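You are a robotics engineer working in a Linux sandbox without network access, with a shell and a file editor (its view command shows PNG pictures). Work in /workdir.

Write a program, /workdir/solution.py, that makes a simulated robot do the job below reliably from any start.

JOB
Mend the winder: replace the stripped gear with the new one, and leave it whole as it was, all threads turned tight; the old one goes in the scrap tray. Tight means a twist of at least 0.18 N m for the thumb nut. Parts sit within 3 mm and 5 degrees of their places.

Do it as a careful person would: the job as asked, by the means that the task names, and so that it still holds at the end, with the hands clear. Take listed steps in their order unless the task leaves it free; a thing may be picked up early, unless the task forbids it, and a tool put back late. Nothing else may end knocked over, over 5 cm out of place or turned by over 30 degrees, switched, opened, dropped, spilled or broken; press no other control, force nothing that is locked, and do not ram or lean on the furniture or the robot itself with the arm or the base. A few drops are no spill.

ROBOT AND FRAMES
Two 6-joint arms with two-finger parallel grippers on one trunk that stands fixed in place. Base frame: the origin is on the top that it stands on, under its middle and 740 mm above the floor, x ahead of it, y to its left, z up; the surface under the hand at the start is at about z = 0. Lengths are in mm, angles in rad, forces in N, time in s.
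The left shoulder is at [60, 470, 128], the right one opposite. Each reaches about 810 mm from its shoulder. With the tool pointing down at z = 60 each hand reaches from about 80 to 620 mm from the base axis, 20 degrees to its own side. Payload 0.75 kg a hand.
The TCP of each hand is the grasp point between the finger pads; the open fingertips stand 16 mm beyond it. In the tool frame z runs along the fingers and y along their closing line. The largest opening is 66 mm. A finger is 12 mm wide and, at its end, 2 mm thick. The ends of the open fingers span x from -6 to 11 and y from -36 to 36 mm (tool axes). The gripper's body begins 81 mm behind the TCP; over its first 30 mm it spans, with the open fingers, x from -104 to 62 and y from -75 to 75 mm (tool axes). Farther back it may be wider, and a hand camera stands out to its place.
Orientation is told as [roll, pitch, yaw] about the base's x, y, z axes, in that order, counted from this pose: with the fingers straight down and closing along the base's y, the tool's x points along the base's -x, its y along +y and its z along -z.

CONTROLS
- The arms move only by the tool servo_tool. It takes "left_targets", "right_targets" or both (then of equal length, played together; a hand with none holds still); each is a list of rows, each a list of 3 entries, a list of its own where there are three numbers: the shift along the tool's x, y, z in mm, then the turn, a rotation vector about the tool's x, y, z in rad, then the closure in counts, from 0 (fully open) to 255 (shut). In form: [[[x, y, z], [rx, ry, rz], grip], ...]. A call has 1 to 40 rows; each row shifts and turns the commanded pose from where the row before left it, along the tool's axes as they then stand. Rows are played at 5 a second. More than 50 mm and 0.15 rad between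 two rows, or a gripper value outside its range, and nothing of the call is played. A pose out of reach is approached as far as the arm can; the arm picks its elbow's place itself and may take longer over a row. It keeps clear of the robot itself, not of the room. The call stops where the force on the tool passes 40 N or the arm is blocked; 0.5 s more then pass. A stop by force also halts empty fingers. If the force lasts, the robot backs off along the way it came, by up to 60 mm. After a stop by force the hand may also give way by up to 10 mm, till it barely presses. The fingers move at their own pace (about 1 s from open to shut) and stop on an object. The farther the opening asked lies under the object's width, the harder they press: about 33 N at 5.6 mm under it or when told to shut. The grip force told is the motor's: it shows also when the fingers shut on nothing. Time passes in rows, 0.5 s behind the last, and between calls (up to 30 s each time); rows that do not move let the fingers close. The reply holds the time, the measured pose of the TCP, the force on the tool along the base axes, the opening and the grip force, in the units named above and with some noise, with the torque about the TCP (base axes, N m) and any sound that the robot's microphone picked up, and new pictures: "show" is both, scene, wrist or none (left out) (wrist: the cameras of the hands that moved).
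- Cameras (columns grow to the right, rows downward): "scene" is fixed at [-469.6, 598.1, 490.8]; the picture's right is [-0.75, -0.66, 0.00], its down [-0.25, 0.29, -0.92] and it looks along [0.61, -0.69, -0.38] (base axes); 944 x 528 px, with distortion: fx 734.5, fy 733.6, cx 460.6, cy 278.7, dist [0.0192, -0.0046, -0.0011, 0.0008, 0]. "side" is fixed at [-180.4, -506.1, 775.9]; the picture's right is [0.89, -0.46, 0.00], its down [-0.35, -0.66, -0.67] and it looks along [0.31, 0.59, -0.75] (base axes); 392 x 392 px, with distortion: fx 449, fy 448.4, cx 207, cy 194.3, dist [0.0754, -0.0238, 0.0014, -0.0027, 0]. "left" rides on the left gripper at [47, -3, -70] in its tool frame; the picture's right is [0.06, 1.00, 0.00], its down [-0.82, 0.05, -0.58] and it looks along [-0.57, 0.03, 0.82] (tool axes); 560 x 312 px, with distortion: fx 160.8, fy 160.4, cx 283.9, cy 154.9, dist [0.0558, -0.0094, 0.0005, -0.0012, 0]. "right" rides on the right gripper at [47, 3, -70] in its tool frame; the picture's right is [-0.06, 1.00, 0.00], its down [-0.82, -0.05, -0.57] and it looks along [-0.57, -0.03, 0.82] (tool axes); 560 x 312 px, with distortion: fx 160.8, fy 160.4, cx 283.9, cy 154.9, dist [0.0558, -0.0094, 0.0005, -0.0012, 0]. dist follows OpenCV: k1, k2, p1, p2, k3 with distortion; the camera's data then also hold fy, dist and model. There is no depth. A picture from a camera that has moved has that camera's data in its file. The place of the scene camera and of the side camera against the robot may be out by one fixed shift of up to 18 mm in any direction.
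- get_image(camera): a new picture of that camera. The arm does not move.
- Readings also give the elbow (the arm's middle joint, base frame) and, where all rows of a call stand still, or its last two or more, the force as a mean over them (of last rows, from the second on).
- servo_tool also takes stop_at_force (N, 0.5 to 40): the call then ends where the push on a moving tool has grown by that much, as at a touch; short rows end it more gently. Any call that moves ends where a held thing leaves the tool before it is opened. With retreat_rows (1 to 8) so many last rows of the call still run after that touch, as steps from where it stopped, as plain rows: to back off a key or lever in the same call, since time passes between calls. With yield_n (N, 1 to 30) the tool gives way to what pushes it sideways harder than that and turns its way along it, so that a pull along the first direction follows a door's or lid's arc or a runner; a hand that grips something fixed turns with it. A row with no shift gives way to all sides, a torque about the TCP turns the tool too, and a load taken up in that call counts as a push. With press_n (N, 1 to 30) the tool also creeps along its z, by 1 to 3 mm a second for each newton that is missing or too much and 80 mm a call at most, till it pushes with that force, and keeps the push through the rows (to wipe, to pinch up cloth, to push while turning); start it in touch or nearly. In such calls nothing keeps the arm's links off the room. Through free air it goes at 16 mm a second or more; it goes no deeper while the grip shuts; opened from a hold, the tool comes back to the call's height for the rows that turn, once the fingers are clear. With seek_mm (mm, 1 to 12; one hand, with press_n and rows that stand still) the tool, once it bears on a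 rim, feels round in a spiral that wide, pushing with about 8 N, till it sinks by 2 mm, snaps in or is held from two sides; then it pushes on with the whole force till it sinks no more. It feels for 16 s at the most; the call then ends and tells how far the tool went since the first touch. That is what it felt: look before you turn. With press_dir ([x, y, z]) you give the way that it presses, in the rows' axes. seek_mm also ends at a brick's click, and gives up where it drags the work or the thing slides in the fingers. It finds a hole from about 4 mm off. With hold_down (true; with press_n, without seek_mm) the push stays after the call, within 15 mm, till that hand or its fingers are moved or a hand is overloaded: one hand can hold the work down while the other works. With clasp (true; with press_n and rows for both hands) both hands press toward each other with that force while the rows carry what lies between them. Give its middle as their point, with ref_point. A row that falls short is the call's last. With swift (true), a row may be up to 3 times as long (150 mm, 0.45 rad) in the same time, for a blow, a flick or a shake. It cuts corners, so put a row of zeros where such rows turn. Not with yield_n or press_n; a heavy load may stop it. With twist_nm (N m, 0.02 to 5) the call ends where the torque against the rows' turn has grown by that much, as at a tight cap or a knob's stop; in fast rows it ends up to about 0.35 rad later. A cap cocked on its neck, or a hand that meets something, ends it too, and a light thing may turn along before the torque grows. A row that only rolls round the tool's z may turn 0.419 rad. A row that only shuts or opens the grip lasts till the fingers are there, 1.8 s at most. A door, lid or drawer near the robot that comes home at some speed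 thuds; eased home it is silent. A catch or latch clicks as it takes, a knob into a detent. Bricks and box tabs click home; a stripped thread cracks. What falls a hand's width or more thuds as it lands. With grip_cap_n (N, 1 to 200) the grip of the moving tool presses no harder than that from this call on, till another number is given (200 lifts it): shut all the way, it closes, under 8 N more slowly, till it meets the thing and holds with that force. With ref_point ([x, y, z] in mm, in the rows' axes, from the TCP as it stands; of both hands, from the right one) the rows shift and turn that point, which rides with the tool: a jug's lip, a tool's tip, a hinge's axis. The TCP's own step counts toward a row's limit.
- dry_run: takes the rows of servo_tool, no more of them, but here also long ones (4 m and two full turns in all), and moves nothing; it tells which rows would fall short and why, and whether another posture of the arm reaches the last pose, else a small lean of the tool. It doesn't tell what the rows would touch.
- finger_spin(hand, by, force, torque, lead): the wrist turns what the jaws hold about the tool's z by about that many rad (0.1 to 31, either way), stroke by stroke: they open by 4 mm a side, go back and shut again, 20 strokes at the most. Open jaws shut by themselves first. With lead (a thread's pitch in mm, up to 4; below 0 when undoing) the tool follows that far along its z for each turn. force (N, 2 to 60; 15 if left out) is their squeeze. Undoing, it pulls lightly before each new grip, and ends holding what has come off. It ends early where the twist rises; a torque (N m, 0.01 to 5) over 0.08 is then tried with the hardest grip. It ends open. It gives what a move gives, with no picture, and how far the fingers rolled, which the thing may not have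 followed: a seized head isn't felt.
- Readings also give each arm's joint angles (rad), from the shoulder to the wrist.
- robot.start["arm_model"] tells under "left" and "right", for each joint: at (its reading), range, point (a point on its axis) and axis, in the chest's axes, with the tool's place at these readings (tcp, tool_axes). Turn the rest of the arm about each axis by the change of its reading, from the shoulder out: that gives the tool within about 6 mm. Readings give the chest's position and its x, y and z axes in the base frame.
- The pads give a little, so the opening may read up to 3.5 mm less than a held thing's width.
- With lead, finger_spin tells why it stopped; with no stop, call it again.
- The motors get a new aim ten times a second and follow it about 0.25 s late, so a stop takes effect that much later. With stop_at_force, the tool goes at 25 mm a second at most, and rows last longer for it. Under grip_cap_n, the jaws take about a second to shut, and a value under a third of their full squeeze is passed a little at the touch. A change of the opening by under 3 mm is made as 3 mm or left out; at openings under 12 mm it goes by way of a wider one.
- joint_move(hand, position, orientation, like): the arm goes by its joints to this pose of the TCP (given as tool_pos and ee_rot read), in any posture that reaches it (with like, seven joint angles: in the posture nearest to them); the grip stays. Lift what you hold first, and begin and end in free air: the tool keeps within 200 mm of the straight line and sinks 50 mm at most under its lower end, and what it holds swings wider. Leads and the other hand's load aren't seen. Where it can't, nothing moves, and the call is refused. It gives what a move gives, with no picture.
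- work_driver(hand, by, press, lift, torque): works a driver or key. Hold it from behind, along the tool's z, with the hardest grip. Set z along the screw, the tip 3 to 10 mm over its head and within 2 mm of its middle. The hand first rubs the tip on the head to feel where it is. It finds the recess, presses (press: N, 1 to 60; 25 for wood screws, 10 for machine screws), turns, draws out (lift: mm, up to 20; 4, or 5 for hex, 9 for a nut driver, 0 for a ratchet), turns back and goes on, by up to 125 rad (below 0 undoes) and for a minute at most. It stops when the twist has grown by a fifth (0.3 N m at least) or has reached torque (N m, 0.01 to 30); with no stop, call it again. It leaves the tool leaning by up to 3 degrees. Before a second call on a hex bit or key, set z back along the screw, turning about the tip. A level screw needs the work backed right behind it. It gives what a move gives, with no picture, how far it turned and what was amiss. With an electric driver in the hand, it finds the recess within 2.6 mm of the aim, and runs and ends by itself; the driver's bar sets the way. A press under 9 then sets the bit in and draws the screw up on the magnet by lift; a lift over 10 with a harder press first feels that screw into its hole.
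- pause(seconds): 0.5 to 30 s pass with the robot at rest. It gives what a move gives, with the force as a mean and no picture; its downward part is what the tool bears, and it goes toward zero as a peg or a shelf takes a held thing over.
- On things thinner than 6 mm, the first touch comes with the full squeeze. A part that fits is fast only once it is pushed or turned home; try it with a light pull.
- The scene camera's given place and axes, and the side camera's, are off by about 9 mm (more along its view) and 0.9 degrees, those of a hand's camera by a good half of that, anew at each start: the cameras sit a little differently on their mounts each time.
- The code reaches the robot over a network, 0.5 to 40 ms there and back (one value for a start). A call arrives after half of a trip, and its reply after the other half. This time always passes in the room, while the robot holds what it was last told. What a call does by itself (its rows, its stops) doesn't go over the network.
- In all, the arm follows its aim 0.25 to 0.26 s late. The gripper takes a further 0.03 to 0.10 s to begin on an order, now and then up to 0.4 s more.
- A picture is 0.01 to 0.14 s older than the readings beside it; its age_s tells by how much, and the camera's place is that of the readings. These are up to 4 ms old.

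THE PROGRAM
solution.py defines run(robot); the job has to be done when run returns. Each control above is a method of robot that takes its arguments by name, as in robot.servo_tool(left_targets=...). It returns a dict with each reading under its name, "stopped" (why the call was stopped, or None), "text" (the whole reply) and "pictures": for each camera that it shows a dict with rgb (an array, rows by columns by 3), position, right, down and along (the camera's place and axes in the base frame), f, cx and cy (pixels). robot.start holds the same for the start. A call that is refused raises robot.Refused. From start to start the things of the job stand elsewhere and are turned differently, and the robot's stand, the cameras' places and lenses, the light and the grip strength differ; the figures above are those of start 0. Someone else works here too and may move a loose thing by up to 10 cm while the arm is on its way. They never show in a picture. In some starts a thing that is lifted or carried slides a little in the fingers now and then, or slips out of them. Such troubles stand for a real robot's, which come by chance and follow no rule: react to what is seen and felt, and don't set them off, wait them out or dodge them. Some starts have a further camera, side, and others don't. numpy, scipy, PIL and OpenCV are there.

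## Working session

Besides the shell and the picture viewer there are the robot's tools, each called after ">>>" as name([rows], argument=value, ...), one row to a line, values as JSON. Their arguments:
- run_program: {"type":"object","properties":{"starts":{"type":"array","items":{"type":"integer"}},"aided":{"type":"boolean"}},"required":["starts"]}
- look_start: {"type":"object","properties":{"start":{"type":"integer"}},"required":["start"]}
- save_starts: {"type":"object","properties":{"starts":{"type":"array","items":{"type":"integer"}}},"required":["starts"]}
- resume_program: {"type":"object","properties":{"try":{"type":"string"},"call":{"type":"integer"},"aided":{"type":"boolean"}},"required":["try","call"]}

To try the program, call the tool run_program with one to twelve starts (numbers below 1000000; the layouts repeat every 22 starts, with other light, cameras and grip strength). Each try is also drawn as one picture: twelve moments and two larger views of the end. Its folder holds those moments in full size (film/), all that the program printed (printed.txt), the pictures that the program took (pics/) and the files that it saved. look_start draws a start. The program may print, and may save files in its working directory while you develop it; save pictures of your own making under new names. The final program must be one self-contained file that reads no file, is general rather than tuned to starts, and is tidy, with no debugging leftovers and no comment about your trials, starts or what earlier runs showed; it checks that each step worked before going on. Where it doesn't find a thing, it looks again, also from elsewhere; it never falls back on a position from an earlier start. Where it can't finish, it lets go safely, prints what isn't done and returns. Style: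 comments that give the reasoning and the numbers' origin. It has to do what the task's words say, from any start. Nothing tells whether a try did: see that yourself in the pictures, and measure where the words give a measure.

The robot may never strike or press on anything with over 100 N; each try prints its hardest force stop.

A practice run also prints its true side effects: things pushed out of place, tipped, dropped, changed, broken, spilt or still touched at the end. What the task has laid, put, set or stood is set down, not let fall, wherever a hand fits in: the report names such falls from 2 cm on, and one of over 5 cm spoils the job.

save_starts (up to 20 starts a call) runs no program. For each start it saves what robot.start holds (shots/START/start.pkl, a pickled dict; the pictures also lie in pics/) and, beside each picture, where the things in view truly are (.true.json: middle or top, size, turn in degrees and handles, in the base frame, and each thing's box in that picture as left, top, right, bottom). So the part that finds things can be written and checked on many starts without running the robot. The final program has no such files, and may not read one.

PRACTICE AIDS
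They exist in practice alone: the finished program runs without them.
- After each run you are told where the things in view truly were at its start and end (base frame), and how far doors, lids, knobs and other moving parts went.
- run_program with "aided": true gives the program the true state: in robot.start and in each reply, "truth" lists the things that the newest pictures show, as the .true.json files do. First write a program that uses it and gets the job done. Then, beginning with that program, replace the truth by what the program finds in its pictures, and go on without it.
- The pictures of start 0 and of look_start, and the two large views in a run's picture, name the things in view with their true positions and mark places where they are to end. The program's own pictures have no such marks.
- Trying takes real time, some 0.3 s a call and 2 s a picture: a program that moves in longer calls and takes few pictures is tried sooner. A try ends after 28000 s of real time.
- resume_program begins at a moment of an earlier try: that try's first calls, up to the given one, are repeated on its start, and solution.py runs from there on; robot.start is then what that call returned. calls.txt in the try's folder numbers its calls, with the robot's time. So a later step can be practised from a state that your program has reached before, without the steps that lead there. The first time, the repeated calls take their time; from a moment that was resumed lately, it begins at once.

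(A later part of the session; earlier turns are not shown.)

```bash
cd /workdir; wc -l src/*; cat tools/build.sh; cat src/0_head.py src/a_math.py src/e_arm.py
```

```text
     9 src/0_head.py
   103 src/a_math.py
   199 src/b_shapes.py
   237 src/c_parts.py
   184 src/d_vision.py
   362 src/e_arm.py
   124 src/f_look.py
   168 src/g_scene.py
   144 src/h_plan.py
   320 src/i_job.py
   289 src/j_steps.py
  2139 total
#!/bin/sh
# build.sh [experiment]  -> solution.py
cd /workdir; cat src/*.py > solution.py
if [ -n "$1" ]; then cat tools/dev.py "$1" >> solution.py; fi
cp solution.py tools/sol.py; python3 -m py_compile solution.py
"""Replace the stripped gear of a yarn winder.

Cone, crank, thumb nut and cover come off and are laid aside, the old gear goes
into the scrap tray, and the new gear and the other parts go on in reverse order.

The arms are soft and their readings are off by degrees, so the hand cameras do
the measuring: each picture is matched against a model of the winder, which tells
where the hand truly is, and then against the part that is wanted or held.
"""
import itertools
from functools import partial

import cv2
import numpy as np
from scipy.spatial.transform import Rotation

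# ---------------------------------------------------------------- poses

DOWN = np.diag([-1.0, 1.0, -1.0])  # tool axes with the fingers straight down at yaw 0


def rotation(vector):
    return cv2.Rodrigues(np.array(vector, float))[0]


def rotvec(matrix):
    return Rotation.from_matrix(matrix).as_rotvec()


def pose(position=(0, 0, 0), axes=None):
    m = np.eye(4)
    m[:3, 3] = position
    if axes is not None:
        m[:3, :3] = axes
    return m


def inverse(m):
    return pose(-m[:3, :3].T @ m[:3, 3], m[:3, :3].T)


def apply(m, points):
    return np.asarray(points, float) @ m[:3, :3].T + m[:3, 3]


def twist(x):
    """The pose for a shift x[:3] and a turn x[3:]."""
    return pose(x[:3], rotation(x[3:]))


def untwist(m):
    return np.r_[m[:3, 3], rotvec(m[:3, :3])]


def upright(x, y, z, yaw=0.0):
    return pose((x, y, z), rotation((0, 0, yaw)))


def hand_at(x, y, z, yaw=0.0):
    return upright(x, y, z, yaw) @ pose(axes=DOWN)


def raised(m, dz):
    return pose((0, 0, dz)) @ m


def yaw_of(m):
    """Heading of a pose's y axis, which is the closing line of a hand."""
    return np.arctan2(-m[0, 1], m[1, 1])


def tilt_of(m):
    return np.arccos(np.clip(m[2, 2], -1, 1))


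def wrap(angle, period=2 * np.pi):
    return (angle + period / 2) % period - period / 2


def spread(*deviations):
    """A covariance from standard deviations."""
    return np.diag(np.hstack(deviations).astype(float) ** 2)


def carried(changes, m):
    """From small shifts and turns of a pose (rows, in its own axes), those of pose @ m."""
    return np.c_[changes[:, :3] + np.cross(changes[:, 3:], m[:3, 3]), changes[:, 3:]] @ np.kron(np.eye(2), m[:3, :3])


def unit(v):
    return v / (np.linalg.norm(v, axis=-1, keepdims=True) + 1e-12)


def ramp(value, low, high):
    return np.clip((value - low) / (high - low), 0, 1)


def apart(a, b):
    """Distance between two poses as seen from above."""
    return np.hypot(*(a[:2, 3] - b[:2, 3]))


def alike(a, b, shift, turn):
    change = untwist(inverse(a) @ b)
    return np.linalg.norm(change[:3]) < shift and np.linalg.norm(change[3:]) < turn


def backed(hand, distance):
    """A hand's pose drawn back along its fingers."""
    return hand @ pose((0, 0, -distance))


# ---------------------------------------------------------------- arms

LEVERS = np.array([1, 1, 1, 100, 100, 100.0])  # makes turns comparable with shifts, in mm
STILL = [[0, 0, 0], [0, 0, 0]]


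class Mishap(Exception):
    """Something did not go as planned; the step can be tried again."""


class Failure(Exception):
    """The job cannot be finished."""


class Chain:
    """Kinematics of one arm in the base frame, from the robot's own arm model."""

    JOINTS = [0, 1, 3, 4, 5, 6]  # the third joint of the model is a dummy

    def __init__(self, start, side):
        model = start["arm_model"][side]
        chest = pose(start["chest position"], np.array(start["chest axes"]).T)
        self.at = np.array(model["at"])[self.JOINTS]
        self.limits = np.array(model["range"])[self.JOINTS]
        self.axes = unit(np.array(model["axis"])[self.JOINTS]) @ chest[:3, :3].T
        self.points = apply(chest, np.array(model["point"])[self.JOINTS])
        axes = Rotation.from_matrix(np.array(model["tool_axes"]).T).as_matrix()
        self.tool = chest @ pose(model["tcp"], axes)
        self.shoulder = self.points[1]
        self.roll_sign = -np.sign(self.axes[0, 2])  # the hand's yaw is this times (last - first joint)

    def links(self, q):
        """The tool's pose, and each joint's axis and a point on it."""
        m, axes, points = np.eye(4), [], []
        for axis, point, angle in zip(self.axes, self.points, q - self.at):
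            axes.append(m[:3, :3] @ axis)
            points.append(apply(m, point))
            r = rotation(axis * angle)
            m = m @ pose(point - r @ point, r)
        return m @ self.tool, np.array(axes), np.array(points)

    def forward(self, q):
        """The tool's pose and its Jacobian (shift and turn per joint, base axes)."""
        tool, axes, points = self.links(q)
        return tool, np.vstack([np.cross(axes, tool[:3, 3] - points).T, axes.T])

    def solve(self, goal, q):
        """Joint angles near q that give the pose, or None."""
        for _ in range(25):
            tool, jacobian = self.forward(q)
            error = np.r_[goal[:3, 3] - tool[:3, 3], rotvec(goal[:3, :3] @ tool[:3, :3].T)]
            if np.abs(error * LEVERS).max() < 0.01:
                return q
            step = np.linalg.lstsq(jacobian, error, rcond=None)[0]
            q = q + step * min(1.0, 0.4 / np.abs(step).max())
        return None

    def usual(self, goal):
        """A first guess for a pose: the arm turned towards it, the elbow up."""
        x, y = goal[:2, 3] - self.shoulder[:2]
        swing = -self.roll_sign * np.arctan2(y, x)
        return np.array([swing, 0.4, 1.5, 0, 1.3, wrap(swing + self.roll_sign * yaw_of(goal))])


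class Arm:
    """One arm, moved in the world frame by where its fingers truly are.

    The motors' readings are off by a few degrees. A Kalman filter, fed by every
    picture of the winder, keeps these errors in `state`: joint offsets, sag of
    shoulder and elbow, the base's place in the world, the fingers' place on the
    wrist, and a small rest that holds only nearby.
    """

    OFFSETS, SAG, BASE, TOOL, REST = slice(0, 6), slice(6, 8), slice(8, 11), slice(11, 17), slice(17, 23)
    FIRST_DOUBT = spread([0.015, 0.02, 0.02, 0.05, 0.04, 0.05], [0.02] * 2, [30, 30, 0.1],
                         [0.8] * 3, [0.004] * 3, [0.5] * 3, [0.002] * 3)
    REST_SPREAD = spread([0.5] * 3, [0.002] * 3)
    ROLL_LIMIT = 2.75  # of the last joint, well inside its range
    STIFFNESS = np.array([80, 220, 270, 22, 60, 10])  # of the joints, roughly, in N m a rad
    CONTACT = 14  # N; friction alone reads as 4 to 7 N on the way down and 8 to 12 N on the way up
    JERK = np.array([1.0, 1.5, 1.5, 1.2, 1.2, 1.5]) / 1000  # scatter of where each joint stops, rad

    def __init__(self, robot, side):
        self.robot, self.side = robot, side
        self.chain = Chain(robot.start, side)
        self.base = np.eye(4)  # first guess of the base frame's pose in the world
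        self.state = np.zeros(23)
        self.doubt = self.FIRST_DOUBT
        # A joint's aim less its angle after a move down or up, 400 mm out; refined as it moves.
        self.band = np.array([[-2.5, 2.5], [-36, -1], [-13.5, 2], [-2, 2.5], [-4.5, 3.5], [-6, 6]]) / 1000
        self.grip, self.sounds = 0, []
        self.held = self.grasp = None  # the part in the fingers, and its pose in the tool frame
        self.slid = False  # whether that part sits too badly to be fitted
        self.read(robot.start)
        self.aim, self.fixed_at = self.reading, self.q
        self.lens = Shot(robot.start["pictures"][side])
        self.mount = find_mount(self.lens, inverse(self.reading) @ self.lens.told, self.width)

    def read(self, reply):
        side = self.side
        self.reply = reply
        turn = Rotation.from_euler("xyz", reply[side + "_ee_rot"]).as_matrix()
        self.reading = pose(reply[side + "_tool_pos"], turn @ DOWN)
        joints = np.array(reply[side + "_joint angles"])[Chain.JOINTS]
        solved = self.chain.solve(self.reading, joints)  # the pose is told more finely than the joints
        self.q = joints if solved is None else solved
        self.width = reply[side + "_gripper_width"]
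        self.force = np.array(reply[side + "_ft_force"])
        self.torque = np.array(reply[side + "_ft_torque"])
        if reply.get("heard"):
            self.sounds.append(reply["heard"])

    def picture(self):
        """The hand camera's picture: that of the last move if it brought one."""
        pictures = self.reply.pop("pictures", None) or self.robot.get_image(camera=self.side)["pictures"]
        return Shot(pictures[self.side])

    # ------------------------------------------------------------ where the hand is

    def _bend(self, q, state):
        """True less read joint angles. Sag grows with the hand's lever about the joint."""
        bend = state[self.OFFSETS].copy()
        bend[1:3] += state[self.SAG] * self.chain.forward(q)[1][2, 1:3] / 400
        return bend

    def ends(self, state):
        """The base frame in the world, and the fingers in the wrist's tool frame."""
        x, y, yaw = state[self.BASE]
        return upright(x, y, 0, yaw) @ self.base, twist(state[self.TOOL] + state[self.REST])

    def hand(self, q=None, state=None):
        q, state = self.q if q is None else q, self.state if state is None else state
        base, tool = self.ends(state)
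        return base @ self.chain.forward(q + self._bend(q, state))[0] @ tool

    def load(self):
        """The pose of the held part."""
        return self.hand() @ self.grasp

    def joints_for(self, goal, near=None):
        """The readings at which the hand truly has this pose, or None."""
        base, tool = self.ends(self.state)
        goal = inverse(base) @ goal @ inverse(tool)
        q = self.chain.solve(goal, self.chain.usual(goal) if near is None else near + self._bend(near, self.state))
        if q is None:
            return None
        q = q - self._bend(q - self._bend(q, self.state), self.state)
        return q if near is not None else np.r_[q[:5], wrap(q[5])]

    def reaches(self, goal, elbow=0.65):
        """Whether the pose is within the joints' ranges, with the wrist not straight and the elbow bent this much."""
        q = self.joints_for(goal)
        low, high = self.chain.limits.T
        return q is not None and q[2] > elbow and q[4] > 0.35 and abs(q[3]) < 1.8 \
            and bool(((q > low + 0.05) & (q < high - 0.05)).all())

    def forearm(self, goal):
        """Points from the elbow to the wrist, when the hand has this pose."""
        points = self.chain.links(self.joints_for(goal))[2]
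        return apply(self.ends(self.state)[0], np.linspace(points[2], points[4], 10))

    def predict(self):
        """The camera's pose, its covariance, and its change with the state (camera axes)."""
        moved = untwist(inverse(self.hand(self.fixed_at)) @ self.hand()) * LEVERS
        keep = np.ones(23)
        keep[self.REST] = np.exp(-np.linalg.norm(moved) / 150 - 0.03)
        self.state, self.fixed_at = self.state * keep, self.q
        self.doubt = self.doubt * np.outer(keep, keep)
        self.doubt[self.REST, self.REST] += (1 - keep[-1] ** 2) * self.REST_SPREAD
        camera = self.hand() @ self.mount
        slope = np.stack([untwist(inverse(camera) @ self.hand(state=self.state + d) @ self.mount) / 1e-5
                          for d in 1e-5 * np.eye(23)], 1)
        return camera, slope @ self.doubt @ slope.T, slope

    def correct(self, shift, before, after, slope):
        """Take in that the camera's pose moved by `shift` and its covariance shrank."""
        gain = self.doubt @ slope.T @ np.linalg.inv(before)
        self.state = self.state + gain @ shift
        self.doubt = self.doubt - gain @ (before - after) @ gain.T

    # ------------------------------------------------------------ moving

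    def holds(self):
        """The pads give by up to 3.5 mm, and a part may sit off their middle."""
        return self.held is not None and self.width > self.held.width - 7

    def send(self, steps, show=False, may_stop=False, **options):
        """Play rows of shift and turn. Tells whether they all ran."""
        for first in range(0, len(steps), 40):
            rows = [step + [self.grip] for step in steps[first:first + 40]]
            last = first + 40 >= len(steps)
            self.read(self.robot.servo_tool(**{self.side + "_targets": rows}, **options,
                                            show="wrist" if show and last else "none"))
            stopped = self.reply["stopped"]
            if stopped:
                self.aim = self.reading  # as the robot has it after any stop
            if self.held and not self.holds():
                raise Mishap(f"the {self.held.name} slipped out of the fingers")
            if stopped and not may_stop:
                raise Mishap(stopped)
            if stopped:
                return False
        return True

    def sync(self):
        """Make the robot aim at where the hand is. After a stop, its aim is known only roughly."""
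        self.read(self.robot.joint_move(hand=self.side, position=self.reply[self.side + "_tool_pos"],
                                        orientation=self.reply[self.side + "_ee_rot"],
                                        like=self.reply[self.side + "_joint angles"]))
        self.aim = self.reading

    def play(self, aims, rest=1, **options):
        """Aim the motors at these joint angles, one set a row, then wait for `rest` rows."""
        steps = []
        for q in aims:
            goal = self.chain.forward(q)[0]
            change = untwist(inverse(self.aim) @ goal)
            parts = int(max(np.linalg.norm(change[:3]) / 48, np.linalg.norm(change[3:]) / 0.148)) + 1
            for left in range(parts, 0, -1):
                step = untwist(inverse(self.aim) @ goal) / left
                steps.append([step[:3].tolist(), step[3:].tolist()])
                self.aim = self.aim @ twist(step)
        return self.send(steps + [STILL] * rest, **options)

    def line(self, start, goal, step):
        """Poses along a straight line, easing in and out, turning the way that the wrist allows."""
        ends = [self.joints_for(m) for m in (start, goal)]
        if any(q is None for q in ends):
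            raise Mishap("a pose is out of reach")
        allowed = self.chain.roll_sign * ((ends[1] - ends[0]) @ [-1, 0, 0, 0, 0, 1])
        swing = allowed + wrap(yaw_of(goal) - yaw_of(start) - allowed)
        shift = goal[:3, 3] - start[:3, 3]
        lean = rotvec(start[:3, :3].T @ rotation((0, 0, -swing)) @ goal[:3, :3])
        n = int(max(np.linalg.norm(shift) / step, np.hypot(swing, np.linalg.norm(lean)) / 0.12)) + 1
        pace = np.minimum(1, 0.5 + 0.5 * np.minimum(np.arange(n + 1), np.arange(n + 1)[::-1]))
        return [pose(start[:3, 3] + shift * f, rotation((0, 0, swing * f)) @ start[:3, :3] @ rotation(lean * f))
                for f in np.cumsum(pace)[int(n == 1):] / pace.sum()]

    def slack(self, q, way=0):
        """How far ahead of q to aim the joints so that they get there going down (way -1) or up (way 1).

        The shoulder's friction and its sag both grow with the hand's lever.
        """
        band = self.band.copy()
        band[1] -= np.array([85e-6, 30e-6]) * (abs(self.chain.forward(q)[1][2, 1]) - 400)
        return band.mean(1) + way * (band[:, 1] - band[:, 0]) / 2

    def follow(self, track, learn=True, **options):
        """Run the joints along the track, each aimed ahead by what its friction holds back."""
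        steps = np.diff(track, axis=0)
        ways = np.sign(steps) * (np.abs(steps) * len(steps) > 0.001)
        done = self.play([q + self.slack(q, way) for q, way in zip(track, np.vstack([0.7 * ways[0], ways]))], **options)
        misses = track[-1] - self.q
        if done and learn and abs(self.force[2]) < self.CONTACT and np.abs(misses).max() < 0.03:
            for j in np.flatnonzero(ways[-1]):
                side, miss = int(ways[-1, j] > 0), np.clip(misses[j], -0.015, 0.015)
                self.band[j, side] += 0.25 * miss
                self.band[j, 1 - side] += 0.05 * miss
                self.band[j] = np.sort(self.band[j])
        return done

    def move(self, *goals, step=30, **options):
        """Go through the poses in straight lines, `step` mm a row."""
        here, track = self.hand(), [self.q]
        for goal in goals:
            for between in self.line(here, goal, step):
                track.append(self.joints_for(between, track[-1]))
                if track[-1] is None:
                    raise Mishap("a pose is out of reach")
            here = goal
        return self.follow(np.array(track), **options)

    def settle(self, goal, within, tip=(0, 0, 0), tries=5):
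        """Nudge the hand until the point `tip` (tool frame) is where `goal` has it.

        `within` bounds the miss sideways, in height and in angle. Small misses are
        left to the light joints, as the shoulder jerks by millimetres when it starts.
        Returns the last miss as a share of these bounds.
        """
        scale = np.repeat(within, (2, 1, 3))

        def miss(q):
            hand = self.hand(q)
            return np.r_[apply(goal, tip) - apply(hand, tip), rotvec(goal[:3, :3] @ hand[:3, :3].T)] / scale

        for left in range(tries, -1, -1):
            error = miss(self.q)
            worst = max(np.hypot(*error[:2]), abs(error[2]), np.linalg.norm(error[3:]))
            if worst < 1 or not left or (self.force[2] > self.CONTACT and error[2] < -1):
                return worst
            slope = np.stack([(error - miss(self.q + d)) / 1e-4 for d in 1e-4 * np.eye(6)], 1)
            choices = []
            for use in map(np.array, itertools.product((True, False), repeat=6)):
                if use.any():
                    change = np.zeros(6)
                    change[use] = np.linalg.lstsq(slope[:, use], error, rcond=None)[0]
                    scatter = ((slope * self.JERK)[:, use] ** 2).sum()
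                    choices.append((((error - slope @ change) ** 2).sum() + scatter, change))
            self.follow(np.array([self.q, self.q + min(choices, key=lambda c: c[0])[1]]), rest=0)

    def relax(self):
        """Stop pressing: aim each joint at the middle of its friction."""
        self.play([self.q + self.slack(self.q)], rest=0)

    def roll(self, angle, step=0.3, **options):
        """Turn the last joint alone; counter-clockwise from above if the angle is positive."""
        rows = int(abs(angle) / step) + 1
        self.aim = self.aim @ upright(0, 0, 0, -angle)
        return self.send([[[0, 0, 0], [0, 0, -angle / rows]]] * rows, **options)

    def roll_left(self, way, q=None):
        """The angle by which the hand can still turn counter-clockwise (way 1) or clockwise (way -1)."""
        return way * self.ROLL_LIMIT - self.chain.roll_sign * (self.q if q is None else q)[5]

    def swung(self, q, height):
        """The joint angles at which the shoulder alone has raised the hand by this height."""
        return q + np.eye(6)[1] * height / self.chain.forward(q)[1][2, 1]

    def dip(self, depth):
        """Lower the hand by the shoulder alone, 1 mm a row. The other joints stay put, so it keeps its aim."""
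        self.follow(np.linspace(self.q, self.swung(self.q, -depth), int(abs(depth)) + 2), learn=False)

    def touch(self, depth):
        """Feel downwards until the hand bears on something, by this depth at most.

        In free air the hand trails by some mm. Against something fixed, each step adds 4 to 15 N.
        """
        limit, start = np.clip(self.force[2] + 5, 11, self.CONTACT), self.hand()[2, 3]
        for gone in np.arange(2.5, depth + 2.5, 2.5):
            down = self.hand()[2, :3] * -2.5
            self.aim = self.aim @ pose(down)
            self.send([[down.tolist(), [0, 0, 0]]])
            if self.force[2] > limit or start - self.hand()[2, 3] < gone - 9:
                break

    def bear_down(self, force):
        """Push with about this force, or pull if it is negative. Tells whether that stayed under the robot's limit.

        The arm acts as one lever about the shoulder, the other joints locked by their friction. If they
        all had to move, as for a straight line, their friction would take up most of the 40 N limit.
        """
        torques = -force * self.chain.forward(self.q)[1][2] / 1000
        slack = self.slack(self.q, np.eye(6)[1] * np.sign(torques))
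        if self.play([self.q + slack + torques / self.STIFFNESS], rest=0, may_stop=True):
            return True
        self.sync()
        return False

    def seek(self, force, width):
        """Let the robot feel round for the bore."""
        self.send([STILL] * 3, may_stop=True, press_n=force, seek_mm=width)
        self.sync()

    def open(self, width):
        """Set the opening in mm; the fingers go there with the next move."""
        self.grip = int(np.clip(round(255 * (1 - width / 66)), 0, 255))

    def move_fingers(self, width, **options):
        self.open(width)
        self.send([STILL], **options)
```

```bash
cd /workdir; cat src/h_plan.py src/i_job.py
```

```text
# ---------------------------------------------------------------- planning

HOVER = 55  # the hand looks at a part from this far before it grips it
ROOMY = 17  # the merit of a pose that leaves the fingers about 7 mm


def room(scene, hands, opening, *without):
    """The least clearance of the fingers, which may come down to the table, and of the hand's body."""
    bodies = scene.obstacles(*without)
    fingers, body = (np.vstack([apply(hand, cloud) for hand in hands]) for cloud in (finger_cloud(opening), HAND_CLOUD))
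    return (clearance(fingers, bodies).min() * (fingers[:, 2].min() > -1.5),
            min(clearance(body, bodies).min(), 3 * (body[:, 2].min() - 4)))


def merit(scene, arm, hand, opening, *without):
    """How good a pose is to come down to: roomy, and with the wrist well inside its range."""
    if not (arm.reaches(hand) and arm.reaches(backed(hand, HOVER), elbow=0.5)):
        return -np.inf
    fingers, body = room(scene, [backed(hand, d) for d in (0, 15, 35, HOVER)], opening, *without)
    if min(fingers, body) < 1.5 or clearance(arm.forearm(hand), scene.bulks(*without)).min() < 55:
        return -np.inf
    facing = abs(wrap(yaw_of(inverse(scene.base) @ hand)))
    value = 2 * min(fingers, body / 2, 8) + 0.3 * min(fingers, 12) + 0.1 * min(body, 25) - 0.5 * facing
    value -= 10 * scene.was_blocked(hand)
    return value - 5 * max(0, abs(arm.joints_for(hand)[5]) - 2.4)


def spans(arm, part, where):
    """Whether the arm is long enough to grip the part at this pose and lift it."""
    return any(arm.reaches(where @ grip) and arm.reaches(backed(where @ grip, HOVER), elbow=0.5)
               for grip in part.grips())


def turns_of(part, target):
    """The poses that do as well as the target: a round part may be turned, and a gear by whole teeth."""
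    count = 20 if part.period <= Teeth.PITCH and not part.fallen else 1
    return [target @ upright(0, 0, 0, k * Teeth.PITCH) for k in range(count)]


def choose_grip(scene, arm, part, target):
    """The best pose in which to grip a part that is to go to `target` (None: anywhere), and its merit."""
    grips = part.grips()
    merits = np.array([merit(scene, arm, part.pose @ grip, part.opening, part) for grip in grips])
    merits -= [40 * (np.pi - tilt_of(grip)) for grip in grips]  # a fallen part is best taken from its top's side
    if target is not None and merits.max() > -np.inf:
        there = np.array([merit(scene, arm, target @ grip, part.opening, part) for grip in grips])
        merits += np.maximum(there, there.max() - part.loyalty)
    return grips[merits.argmax()], merits.max()


def choose_turn(scene, arm, target):
    """The turn of the held part at its target that suits the hand best."""
    part = arm.held
    targets = turns_of(part, target)
    merits = np.array([merit(scene, arm, turn @ inverse(arm.grasp), part.opening) for turn in targets])
    if merits.max() == -np.inf:
        raise Mishap(f"there is no room to put the {part.name} there")
    merits[1:] -= part.loyalty
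    return targets[merits.argmax()]


def best_rest(part, grasp):
    """The held part on a level floor, as nearly upright as the hand allows: its body must stay above that floor."""
    if not part.fallen:
        return part.rests[0]
    rests = [part.lying(rotvec(DOWN @ rotation((0, lean, 0)) @ grasp[:3, :3])) for lean in np.radians(range(-65, 66, 5))]
    return max(rests, key=lambda rest: (apply(rest @ inverse(grasp), HAND_CLOUD)[:, 2].min() > 6
                                        and apply(rest @ inverse(grasp), finger_cloud(0))[:, 2].min() > -1,
                                        rest[2, :3] @ part.rests[0][2, :3]))


def choose_spot(scene, arms, part, grasp, near, reserved):
    """A bare place near `near` at which all these arms can set the part down and take it up.

    Only the table from the robot to a little beyond the winder is used: the
    robot's own feet stand on it, and the survey has seen the rest.
    """
    far = apply(inverse(scene.base), (0, 0, 0))[0] + (60 if scene.leaflet.pose is None else 120)
    grid = np.stack(np.meshgrid(np.arange(0, far, 10), np.arange(-450, 451, 10), [0]), -1).reshape(-1, 3)
    grid = apply(scene.base, grid)
    stretch = np.max([np.linalg.norm(grid - apply(scene.base, arm.chain.shoulder * [1, 1, 0]), axis=1) for arm in arms], 0)
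    rest, bodies, choices = best_rest(part, grasp), scene.obstacles(part) + reserved, []
    cloud = apply(rest, part.cloud)
    cloud = cloud[np.unique((cloud[:, :2] / 12).round(), axis=0, return_index=True)[1]] * [1, 1, 0] + [0, 0, 8]
    for yaw in (0, np.pi / 2, -np.pi / 2, np.pi) if part.period > Teeth.PITCH or part.fallen else (0,):
        points = grid[:, None] + apply(upright(0, 0, 0, yaw), cloud)
        gap = clearance(points, bodies).min(1)
        on_table = apply(inverse(scene.base), points)[..., 0].min(1) > -45
        cost = np.linalg.norm(grid - near * [1, 1, 0], axis=1) + 8 * np.maximum(0, 38 - gap) + 25 * abs(yaw)
        cost += np.interp(stretch, (420, 555, 590), (0, 70, 400))  # a stretched arm is less exact
        choices += [(cost[k], upright(*grid[k], yaw) @ rest)
                    for k in np.flatnonzero((gap > 8) & on_table & (stretch < 590))]
    choices.sort(key=lambda choice: choice[0])
    for wanted in (ROOMY, -np.inf):
        for _, spot in choices:
            hands = [turn @ inverse(grasp) for turn in turns_of(part, spot)[::2]]
            if part.fallen and not arms[0].reaches(pose(hands[0][:3, 3], rotation((0, 0, np.pi)) @ hands[0][:3, :3])):
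                continue  # the next grip may have to lean the other way
            if all(any(merit(scene, arm, hand, part.opening, part) > wanted for hand in hands) for arm in arms):
                return spot
    raise Failure(f"there is no free place for the {part.name}")


def choose_route(scene, arm, goal):
    """Poses that lead to the goal clear of everything, as low as may be: what slips should not fall far."""
    here = arm.hand()
    cloud = [finger_cloud(max(arm.width, 66 * (1 - arm.grip / 255))), HAND_CLOUD]
    cloud = np.vstack(cloud + ([apply(arm.grasp, arm.held.cloud)] if arm.held else []))

    def gap(poses, bodies):
        points = np.vstack([apply(m, cloud) for m in poses])
        return min(clearance(points, bodies).min(), points[:, 2].min())

    def lifted(m, z):
        return raised(m, max(0, z - m[2, 3]))

    corners = [pose((a[0, 3], b[1, 3], 0), m[:3, :3]) for a, b in ((here, goal), (goal, here)) for m in (here, goal)]
    # As a last resort the robot's own body is left to the robot, which keeps clear of it.
    demands = [(13, scene.obstacles()), (4, scene.obstacles()), (4, scene.bulks())]
    for (wanted, bodies), z in itertools.product(demands, np.arange(min(here[2, 3], goal[2, 3]), 345, 12)):
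        for via in [[]] + [[lifted(corner, z)] for corner in corners]:
            level = [lifted(here, z)] + via + [lifted(goal, z)]  # nothing overhangs, so up and down is free
            if gap(level, bodies) > wanted and all(arm.reaches(m, elbow=0.4) for m in level[int(z <= here[2, 3]):]) \
                    and all(gap(arm.line(a, b, 12), bodies) > wanted for a, b in zip(level, level[1:])):
                stops = [here] + level + [goal]
                return [b for a, b in zip(stops, stops[1:]) if not alike(a, b, 1e-3, 1e-5)] or [goal]
    raise Mishap("no clear way leads there")


def choose_viewpoint(scene, arm, points, height, yaws):
    """A pose at this height, at one of these yaws, from which the camera sees most of the points."""
    middle, shoulder = points.mean(0), apply(scene.base, arm.chain.shoulder)
    inwards = unit((shoulder - middle) * [1, 1, 0])
    choices = []
    for yaw in yaws:
        for back in sorted(range(-200, 400, 20), key=abs):
            hand = hand_at(*(middle + back * inwards)[:2], height, yaw + yaw_of(scene.base)) @ pose((height / 12, 0, 0))
            if arm.reaches(hand) and min(room(scene, [hand], 66)) > 20 and not scene.was_blocked(hand):
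                arm.lens.camera = hand @ arm.mount
                choices.append((arm.lens.shows(points, [(finger_solids(66), hand)]).mean() - 0.05 * abs(yaw), hand))
                break
    return max(choices, key=lambda choice: choice[0])[1] if choices else None


# ---------------------------------------------------------------- looking and handling

HIGH = 320  # a hand at this height clears even the leaflet, which stands 265 mm tall


class Hands:
    """Finding, taking and placing parts. One arm works while the other waits over its own side."""

    def __init__(self, robot):
        self.robot, self.scene = robot, Scene()
        self.arms = [Arm(robot, side) for side in ("left", "right")]
        self.ready = []  # the arms that have found themselves by the winder

    def look(self):
        shot = self.arm.picture()
        self.scene.fix(self.arm, shot)
        if self.arm.held:
            self.scene.check_grasp(self.arm, shot)
        return shot

    def travel(self, goal, show=True):
        self.arm.move(*choose_route(self.scene, self.arm, goal), show=show)
        if not alike(self.arm.hand(), goal, 15, 0.15):
            self.scene.blocked.append(goal)
            raise Mishap("the hand does not get to its place")

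    def rest(self):
        shoulder = self.arm.chain.shoulder
        self.travel(self.scene.base @ hand_at(shoulder[0] + 240, shoulder[1], HIGH), show=False)

    def use(self, arm):
        if arm is not self.arm:
            self.rest()
            self.arm = arm

    def sight(self, thing):
        """Measure a thing that should be before the camera now."""
        shot = self.look()
        thing.landmark &= shot.fixed
        if not (thing.landmark or self.scene.locate(self.arm, shot, thing)):
            thing.pose = None
            raise Mishap(f"the {thing.name} is not where it was")

    # ------------------------------------------------------------ finding

    def place_base(self, base):
        """Take this as the base frame's pose in the world, also for arms that have not yet found themselves."""
        self.scene.base = base
        for arm in self.arms:
            if arm not in self.ready:
                arm.base = base

    def find_winder(self):
        """Look over the table from above, and move the world frame from the robot's base to the winder."""
        scene = self.scene
        for self.arm in self.arms[::-1]:
            self.arm.sync()
            if self.arm is not self.arms[0]:
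                self.rest()
        for x, y in ((160, 100), (200, 350), (160, -100), (200, -350)):
            if not self.visit(self.arms[y < 0], hand_at(x, y, HIGH)):
                continue
            shot = self.arm.picture()
            shot.camera = self.arm.hand() @ self.arm.mount
            for where in scene.find(self.arm, shot, scene.whole)[:1]:
                self.place_base(inverse(where))
                scene.place_winder()
                self.take_bearings(shot)
                if self.ready:
                    return
                self.place_base(np.eye(4))  # its colours fitted, but its outline did not
                for thing in scene.things:
                    thing.pose = None
        raise Mishap("the winder is nowhere to be seen")

    def take_bearings(self, shot):
        """Fix the arm by the whole winder, and note the other things that the shot shows."""
        scene, arm = self.scene, self.arm
        if scene.fix(arm, shot, rough=arm not in self.ready) and arm not in self.ready:
            self.ready.append(arm)
        for thing in (scene.leaflet, scene.tray, scene.new_gear):
            if thing.pose is None and arm in self.ready:
                scene.locate(arm, shot, thing)

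    def calibrate(self, arm):
        """Look at the winder in three postures, so that the errors of the joints can be told apart."""
        self.use(arm)
        facing = None
        for height, turn in ((250, 0), (200, 0.8), (200, -0.8)):
            yaws = np.arange(-1.5, 1.6, 0.3) if facing is None else [facing + turn]
            goal = choose_viewpoint(self.scene, arm, self.scene.whole.cloud, height, yaws)
            if goal is not None and self.visit(arm, goal):
                facing = yaw_of(inverse(self.scene.base) @ goal) - turn
                self.take_bearings(arm.picture())
        if self.ready == [arm]:
            self.place_base(arm.ends(arm.state)[0])

    def search(self, thing):
        """Look where the thing was last seen, then all over the table. Tells whether it was found."""
        scene = self.scene
        if self.arm.held:
            self.lay_aside()
        places = [(apply(scene.base, (x, y, 0)), HIGH - 40, (0.0,))
                  for y in (0, 250, -250, 480, -480) for x in (100, 330)]
        if thing.last_seen is not None:
            places.insert(0, (thing.last_seen[:3, 3] * [1, 1, 0], 170, (0.0, 1.2, -1.2, 2.4)))
        for place, height, yaws in places:
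            arm = min(self.ready, key=lambda arm: scene.distance(arm, pose(place)) - 100 * (arm is self.arm))
            for yaw in yaws:
                goal = choose_viewpoint(scene, arm, place + 100 * ring(12)[0], height, [yaw])
                if goal is not None and self.visit(arm, goal) and scene.locate(arm, self.look(), thing):
                    return True
        return False

    def visit(self, arm, viewpoint):
        """Take an arm to a viewpoint. Tells whether it got there; if not, there are others."""
        try:
            self.use(arm)
            self.travel(viewpoint)
        except Mishap:
            self.recover()
            return False
        return True

    def need(self, thing):
        if thing.pose is None and not self.search(thing):
            raise Failure(f"the {thing.name} is nowhere to be seen")

    # ------------------------------------------------------------ taking

    def able(self, part, target):
        """An arm that can grip the part and bring it to the target, or None. The less it is stretched, the better."""
        def stretch(arm):
            places = [where for where in (part.pose, target) if where is not None]
            return max(self.scene.distance(arm, where) for where in places) + 70 * (arm is not self.arms[0])

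        return next((arm for arm in sorted(self.ready, key=stretch)
                     if choose_grip(self.scene, arm, part, target)[1] > -np.inf), None)

    def approach(self, part, target=None):
        """Bring the open fingers round a part. It may be moved meanwhile, so look on the way."""
        arm = self.able(part, target)
        if arm is None:
            for arm in self.arms:
                if arm not in self.ready:
                    self.calibrate(arm)
            part.pose = None  # it has to be looked at again
            raise Mishap(f"no hand can get at the {part.name}")
        self.use(arm)
        arm.open(part.opening)
        for _ in range(4):
            grip, value = choose_grip(self.scene, arm, part, target)
            if value == -np.inf:
                raise Mishap(f"there is no way to grip the {part.name}")
            expected = part.pose
            self.travel(backed(part.pose @ grip, HOVER))
            self.sight(part)
            if alike(expected, part.pose, 10, 0.15):
                break
        for distance, step, within in ((18, 15, (1.5, 2, 0.02)), (0, 10, (0.8, 1, 0.015))):
            expected = part.pose
            arm.move(backed(part.pose @ grip, distance), step=step, show=True)
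            self.sight(part)
            if not alike(expected, part.pose, 4, 0.12):
                raise Mishap(f"the {part.name} has moved")
            if arm.settle(backed(part.pose @ grip, distance), within, tries=4) > 4:
                self.scene.blocked.append(part.pose @ grip)
                raise Mishap(f"the hand does not get down to the {part.name}")

    def shut_on(self, part):
        """Close the fingers. Gives the part's pose in the hand; the pads put it square and midway between them."""
        arm, part.untouched = self.arm, False
        arm.move_fingers(0)
        if not part.width - 5 < arm.width < part.width + 2.5:
            raise Mishap(f"the fingers did not shut on the {part.name}")
        grasp = inverse(arm.hand()) @ part.pose
        squared = pose(axes=rotation(np.cross(grasp[:3, 2], grasp[:3, 2] * [1, 0, 1])) @ grasp[:3, :3])
        return pose(apply(grasp, part.waist) * [1, 0, 1] - apply(squared, part.waist)) @ squared

    def lift(self, part, grasp):
        """Draw the gripped part straight up until it is clear of what it sat on."""
        clear = part.free if part.on_shaft(part.pose) else part.pose[2, 3]
        self.arm.held, self.arm.grasp = part, grasp
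        part.pose, part.landmark, part.snapped = None, False, False
        self.draw_up(clear)

    def draw_up(self, clear):
        """Raise the held part until its foot is above the height `clear`."""
        arm, part = self.arm, self.arm.held
        way = upright(*part.home[:3, 3], yaw_of(arm.load())) if part.on_shaft(arm.load()) else arm.load()
        arm.move(self.holding_at(way, clear + 16), step=8, learn=False, show=True, may_stop=True)
        if arm.load()[2, 3] < clear + 9:  # a push fit takes its gear along as far as the cover
            if arm.reply["stopped"]:
                arm.sync()
            for force in range(8, 60, 3):
                if not arm.bear_down(-force) or arm.load()[2, 3] > clear + 9:
                    break
            arm.relax()
        self.look()
        if arm.load()[2, 3] < clear + 7:
            raise Mishap(f"the {part.name} does not come off")

    def tend(self, part):
        """See to it that a part is either well held, or known to stand upright.

        The hand can lean by about 45 degrees either way before its body meets the
        table, so each time that a fallen part is taken up it gains a quarter turn.
        """
        for _ in range(6):
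            if self.arm.held is part:
                if not self.arm.slid:
                    return
                self.lay_aside()
            self.need(part)
            if not part.fallen:
                return
            self.approach(part)
            self.pick_up(part)
        raise Mishap(f"the {part.name} does not stay upright")

    def fetch(self, part, target=None):
        """Get the part into a hand that reaches the target, by way of the other hand if need be."""
        self.tend(part)
        if self.arm.held is part:
            return
        if target is not None and self.able(part, target) is None:
            self.hand_over(part)
        self.approach(part, target)
        self.pick_up(part)

    def pick_up(self, part):
        self.lift(part, self.shut_on(part))

    # ------------------------------------------------------------ placing

    def holding_at(self, target, height):
        """The hand's pose that holds the part over the target with its foot at this height."""
        return raised(target, height - target[2, 3]) @ inverse(self.arm.grasp)

    def let_go(self):
        arm, part = self.arm, self.arm.held
        arm.relax()
        opening, leaning = part.opening, part.fallen
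        part.seen_at(arm.load())
        arm.held = None
        arm.move_fingers(opening)
        arm.move(backed(arm.hand(), HOVER), step=15, show=not leaning)
        if leaning:  # the camera is underneath and sees little, and the part may have toppled
            part.seen_at(part.pose if part.fallen else self.scene.level(part, part.pose))
            self.search(part)
        else:
            self.sight(part)

    def set_down(self, spot):
        """Lower the held part until the floor takes it, then let go."""
        arm, floor = self.arm, spot[2, 3]
        self.travel(self.holding_at(spot, floor + 18))
        self.look()
        arm.move(self.holding_at(spot, floor + 5), step=6)
        arm.touch(20)
        if arm.load()[2, 3] > floor + 8:
            self.scene.blocked.append(arm.hand())
            raise Mishap(f"the {arm.held.name} does not get down to its place")
        self.let_go()

    def lay_aside(self, arms=None):
        """Set the held part on the table near its place. The cover is large, so room is kept for it."""
        scene, arm, reserved = self.scene, self.arm, []
        cover, part = scene.cover, arm.held
        if cover.landmark:
            grasp = inverse(choose_grip(scene, self.arms[0], cover, None)[0])
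            reserved.append((cover.bulk, choose_spot(scene, self.arms[:1], cover, grasp, cover.home[:3, 3], [])))
        spot = choose_spot(scene, arms or [arm], part, arm.grasp, part.home[:3, 3], reserved)
        self.set_down(choose_turn(scene, arm, spot))

    def hand_over(self, part):
        """Move a part to where both arms reach it."""
        self.fetch(part)
        self.lay_aside(self.ready)

    def check_hold(self):
        self.look()
        if self.arm.slid:
            raise Mishap(f"the {self.arm.held.name} has slid in the fingers")

    def slip_on(self, target, seat):
        """Bring the held part down over its shaft until its foot is at the height `seat`."""
        arm, part = self.arm, self.arm.held
        self.travel(self.holding_at(target, part.free + 18))
        self.check_hold()
        arm.move(self.holding_at(target, part.entry + 4), step=8, show=True)
        self.check_hold()
        entered = arm.joints_for(self.holding_at(target, part.entry - 1), arm.q)
        arm.settle(arm.hand(arm.swung(entered, 5)), (0.6, 2, 0.015), tip=arm.grasp[:3, 3])
        arm.dip(arm.load()[2, 3] - part.entry + 3)
        for seeks in range(4):
            if seeks:  # it bears on the shaft's end or on a step
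                arm.seek(8, 4)
            arm.touch(arm.load()[2, 3] - seat + 8)
            if arm.load()[2, 3] < seat + 3.5:
                return
        raise Mishap(f"the {part.name} does not go on")

    def recover(self):
        """Get the working hand into free air, with what it still holds."""
        arm, part = self.arm, self.arm.held
        if part and not arm.holds():
            part.last_seen, arm.held = arm.load(), None
        arm.sync()
        if arm.held:
            height = arm.load()[2, 3]
            self.draw_up(max(height - 6, part.free) if apart(arm.load(), part.home) < 20 else height - 6)
        else:
            if arm.grip == 255:
                arm.move_fingers(arm.width + 14)
            arm.move(raised(arm.hand(), np.clip(180 - arm.hand()[2, 3], 1, HOVER)), step=10, learn=False, show=True)
            self.look()
```

```bash
cd /workdir; cat src/j_steps.py
```

```text
# ---------------------------------------------------------------- the job

TIGHT = 0.27  # N m beyond what free turning takes: 0.18 is asked for, the rest covers the noise
THREAD_END = 66  # the nut's foot leaves the thread here, six turns above its seat


class Job(Hands):
    """The steps of the repair. Each can be begun again from whatever a mishap has left."""

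    false_starts = 0  # of the nut on its thread

    def survey(self):
        scene = self.scene
        if not self.ready:
            self.find_winder()
        if scene.leaflet.pose is None:
            self.search(scene.leaflet)  # only to keep clear of it; the job can go on without
        for arm in self.arms:
            self.calibrate(arm)
        self.need(scene.tray)
        self.need(scene.new_gear)

    def bring_new_gear_near(self):
        """If no arm reaches both the new gear and the stud, pass it on while the table is still empty."""
        gear = self.scene.new_gear
        if self.arm.held is not gear:
            self.need(gear)
            if any(spans(arm, gear, gear.pose) and spans(arm, gear, raised(gear.home, 20)) for arm in self.ready):
                return
        self.hand_over(gear)

    def take_off(self, part):
        self.tend(part)
        if self.arm.held is part or part.pose[2, 3] > 8:  # else it has come to stand on the table already
            self.fetch(part)
            self.lay_aside()

    def pick_up(self, part):
        if part is self.scene.nut and part.on_shaft(part.pose):
            self.unscrew()
        else:
            super().pick_up(part)

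    def scrap_old_gear(self):
        scene = self.scene
        gear, tray = scene.old_gear, scene.tray

        def spot():
            return choose_turn(scene, self.arm, raised(tray.pose, TRAY_FLOOR))

        def scrapped():
            points = apply(inverse(tray.pose) @ gear.pose, gear.cloud)
            return (tray.solids[0].distance(points * [1, 1, 0]) < 2).all() and points[:, 2].min() < TRAY_FLOOR + 6

        self.need(tray)
        if self.arm.held is not gear:
            self.need(gear)
            if scrapped():
                return
        self.fetch(gear, raised(tray.pose, TRAY_FLOOR))
        for _ in range(3):  # the tray may be moved meanwhile
            expected = tray.pose
            self.travel(raised(spot(), 70) @ inverse(self.arm.grasp))
            self.sight(tray)
            if apart(expected, tray.pose) < 10:
                break
        self.set_down(spot())
        self.sight(tray)
        if not scrapped():
            raise Mishap("the stripped gear does not lie in the tray")

    def put_on(self, part):
        """Slip a part over its shaft, turn it as it belongs, and measure that it sits."""
        self.fetch(part, part.home)
        arm = self.arm
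        arm.sounds.clear()
        self.slip_on(choose_turn(self.scene, arm, part.home), part.home[2, 3])
        part.snapped = "snap" in arm.sounds
        if part is self.scene.crank:  # let go, it would lean towards its knob and turn
            self.snap(part)
        for _ in range(2 * bool(part.period)):
            self.look()
            askew = wrap(yaw_of(arm.load()), part.period)
            if abs(askew) < 0.02:
                break
            arm.roll(-askew)
        self.let_go()
        self.check_seat(part)

    def sits(self, part):
        """Of the 5 degrees that are allowed, 2 are left for the error of the measurement."""
        return part.pose is not None and part.on_shaft(part.pose) \
            and (part.snapped or part.pose[2, 3] < part.home[2, 3] + part.proud) \
            and not (part.period and abs(wrap(yaw_of(part.pose), part.period)) > np.radians(3))

    def check_seat(self, part):
        if not self.sits(part):
            raise Mishap(f"the {part.name} does not sit right")
        if part.snapped or part is self.scene.cover:
            part.pose, part.landmark = part.home @ upright(0, 0, 0, yaw_of(part.pose)), True

    def snap(self, part):
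        """Push harder and harder until a snap is heard. Give up if the pads slide."""
        arm, start = self.arm, self.arm.hand()[2, 3]
        for force in np.arange(8, 60, 2.5):
            if "snap" in arm.sounds or arm.hand()[2, 3] < start - 7 or not arm.bear_down(force):
                break
        part.snapped = "snap" in arm.sounds

    def push_from_above(self, part):
        """Snap a part home with the shut fingertips, which cannot slide as the pads do."""
        arm, tips = self.arm, (4, 0, 16)
        arm.open(0)
        arm.sounds.clear()
        top = raised(part.home, part.pose[2, 3] - part.home[2, 3] + part.hub_top)[:3, 3]
        goal = hand_at(*top, yaw_of(arm.hand())) @ pose(-np.array(tips))
        arm.move(raised(goal, 25))
        for tries in range(3):
            arm.move(raised(goal, 10), step=8, show=True)
            self.look()
            arm.move(raised(goal, 3), step=3)
            arm.touch(12)
            miss = (apply(arm.hand(), tips) - top) * [1, 1, 0]
            if np.linalg.norm(miss) < 1.3:  # a push off its middle would cock it
                break
            goal = pose(-miss) @ goal
        self.snap(part)
        arm.relax()
        arm.move(raised(goal, 15), step=5, learn=False)
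        arm.open(part.opening)
        arm.move(raised(goal, 40), step=10, show=True)
        self.sight(part)

    def push_on(self, part):
        """Fit the crank or the cone, which are push fits."""
        if not self.sits(part):
            self.put_on(part)
        if not part.snapped:
            self.push_from_above(part)
        if not part.snapped:  # it may be cocked, so it comes off again
            self.fetch(part)
            raise Mishap(f"the {part.name} has not snapped home")
        self.check_seat(part)

    # ------------------------------------------------------------ the thumb nut

    def grip_for_stroke(self, way):
        """Roll the open hand back and grip the nut for a stroke (way 1 undoes). Gives the grasp."""
        arm, nut = self.arm, self.scene.nut
        arm.roll(arm.roll_left(-way), step=0.4, show=True)
        self.sight(nut)
        if not nut.on_shaft(nut.pose):
            raise Mishap("the thumb nut is not on its stud")
        arm.settle(hand_at(0, 0, nut.pose[2, 3] + nut.tips + 16, yaw_of(arm.hand())), (0.8, 1.2, 0.02), tries=4)
        return self.shut_on(nut)

    def comes_along(self):
        """Pull lightly, with about 10 N. Tells whether the gripped nut follows."""
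        arm, before = self.arm, self.arm.hand()
        arm.move(raised(before, 8), step=4, learn=False)
        if arm.hand()[2, 3] > before[2, 3] + 4.5:
            return True
        arm.relax()
        return False

    def unscrew(self):
        arm, nut = self.arm, self.scene.nut
        nut.landmark = False
        for _ in range(16):
            grasp, stroke = self.grip_for_stroke(1), arm.roll_left(1)
            arm.roll(stroke)
            nut.pose = raised(nut.pose, THREAD_PITCH * stroke / (2 * np.pi))
            if nut.pose[2, 3] > THREAD_END - 1.5 and self.comes_along():
                return self.lift(nut, grasp)
            arm.move_fingers(nut.opening)
        raise Mishap("the thumb nut does not come off")

    def start_thread(self):
        """Set the nut on the stud and give it one long stroke, after which it must hold."""
        nut = self.scene.nut
        self.fetch(nut, nut.home)
        arm = self.arm
        hand = hand_at(0, 0, THREAD_END + nut.tips + 16, yaw_of(self.scene.base))
        yaw = yaw_of(hand) + arm.roll_left(1, arm.joints_for(hand)) + yaw_of(arm.load()) - yaw_of(arm.hand())
        self.slip_on(upright(0, 0, THREAD_END, yaw), THREAD_END)
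        arm.seek(6, 2.5)  # it enters by only 2 mm, so its height does not tell whether it is on the rim
        arm.touch(5)
        stroke = arm.roll_left(-1)
        arm.roll(stroke, twist_nm=0.25)
        if self.comes_along():
            self.false_starts += 1
            if self.false_starts % 3 == 0:  # it must have landed upside down after a fall, which does not show
                self.draw_up(nut.free)
                self.lay_aside()
                nut.seen_at(nut.pose @ nut.lying((np.pi, 0, 0)))
            raise Mishap("the thumb nut has not caught the thread")
        nut.seen_at(upright(0, 0, THREAD_END + THREAD_PITCH * stroke / (2 * np.pi)))
        arm.held = None
        arm.move_fingers(nut.opening)

    def screw_on(self):
        nut = self.scene.nut
        if self.arm.held is not nut:
            self.need(nut)
        if nut.pose is not None and nut.on_shaft(nut.pose) and nut.pose[2, 3] < THREAD_END - 1:
            self.approach(nut)
        else:
            self.start_thread()
        arm = self.arm
        for _ in range(16):
            self.grip_for_stroke(-1)
            arm.roll(-0.15)
            running = arm.torque[2]
            # A stop by torque comes a quarter of a second late, so the last turns are slow.
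            step = 0.08 if nut.pose[2, 3] < nut.home[2, 3] + 1.8 else 0.3
            seated = not arm.roll(arm.roll_left(-1) + 0.4, step, twist_nm=0.15, may_stop=True)
            tight = seated and self.tighten(running)
            arm.move_fingers(nut.opening)
            if seated:
                arm.sync()
            if tight:
                arm.move(backed(arm.hand(), HOVER), step=15, show=True)
                self.sight(nut)
                return self.check_seat(nut)
        raise Mishap("the thumb nut does not get tight")

    def tighten(self, running):
        """Turn on in small steps, each 0.1 to 0.2 N m against the soft wrist, until the twist is there."""
        for _ in range(15):
            self.arm.roll(-0.015)
            if self.arm.torque[2] - running > TIGHT:
                return True
        return False

    # ------------------------------------------------------------ the whole

    def steps(self):
        scene = self.scene
        steps = [("finding the winder and the parts", self.survey),
                 ("bringing the new gear within reach", self.bring_new_gear_near)]
        steps += [(f"taking the {part.name} off", partial(self.take_off, part)) for part in scene.outer[::-1]]
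        return steps + [("putting the stripped gear in the tray", self.scrap_old_gear),
                        ("fitting the new gear", partial(self.put_on, scene.new_gear)),
                        ("fitting the cover", partial(self.put_on, scene.cover)),
                        ("screwing the thumb nut tight", self.screw_on),
                        ("fitting the crank", partial(self.push_on, scene.crank)),
                        ("fitting the yarn cone", partial(self.push_on, scene.cone)),
                        ("taking the hands away", self.rest)]

    def attempt(self, name, step):
        for tries in range(10):
            try:
                if tries:
                    self.recover()
                return step()
            except (Mishap, self.robot.Refused) as mishap:
                print(f"While {name}: {mishap}.")
        raise Failure("it went wrong too often")

    def give_up(self):
        """Set down what is held and take the hand away, as far as that can still be done."""
        def put_away():
            self.recover()
            if self.arm.held:
                self.lay_aside()

        for action in (put_away, lambda: self.arm.held and self.set_free(), self.rest):
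            try:
                action()
            except (Mishap, Failure, self.robot.Refused) as mishap:
                print(f"While giving up: {mishap}.")

    def set_free(self):
        """Let go of a part that cannot be brought to a free place, once something carries it."""
        self.arm.touch(self.arm.load()[2, 3])
        self.let_go()


def run(robot):
    job = Job(robot)
    steps = job.steps()
    for index, (name, step) in enumerate(steps):
        try:
            job.attempt(name, step)
        except Failure as failure:
            job.give_up()
            print(f"Stopped, as {failure}. Not done: {'; '.join(name for name, _ in steps[index:])}.")
            return
    print("The winder is mended.")
```

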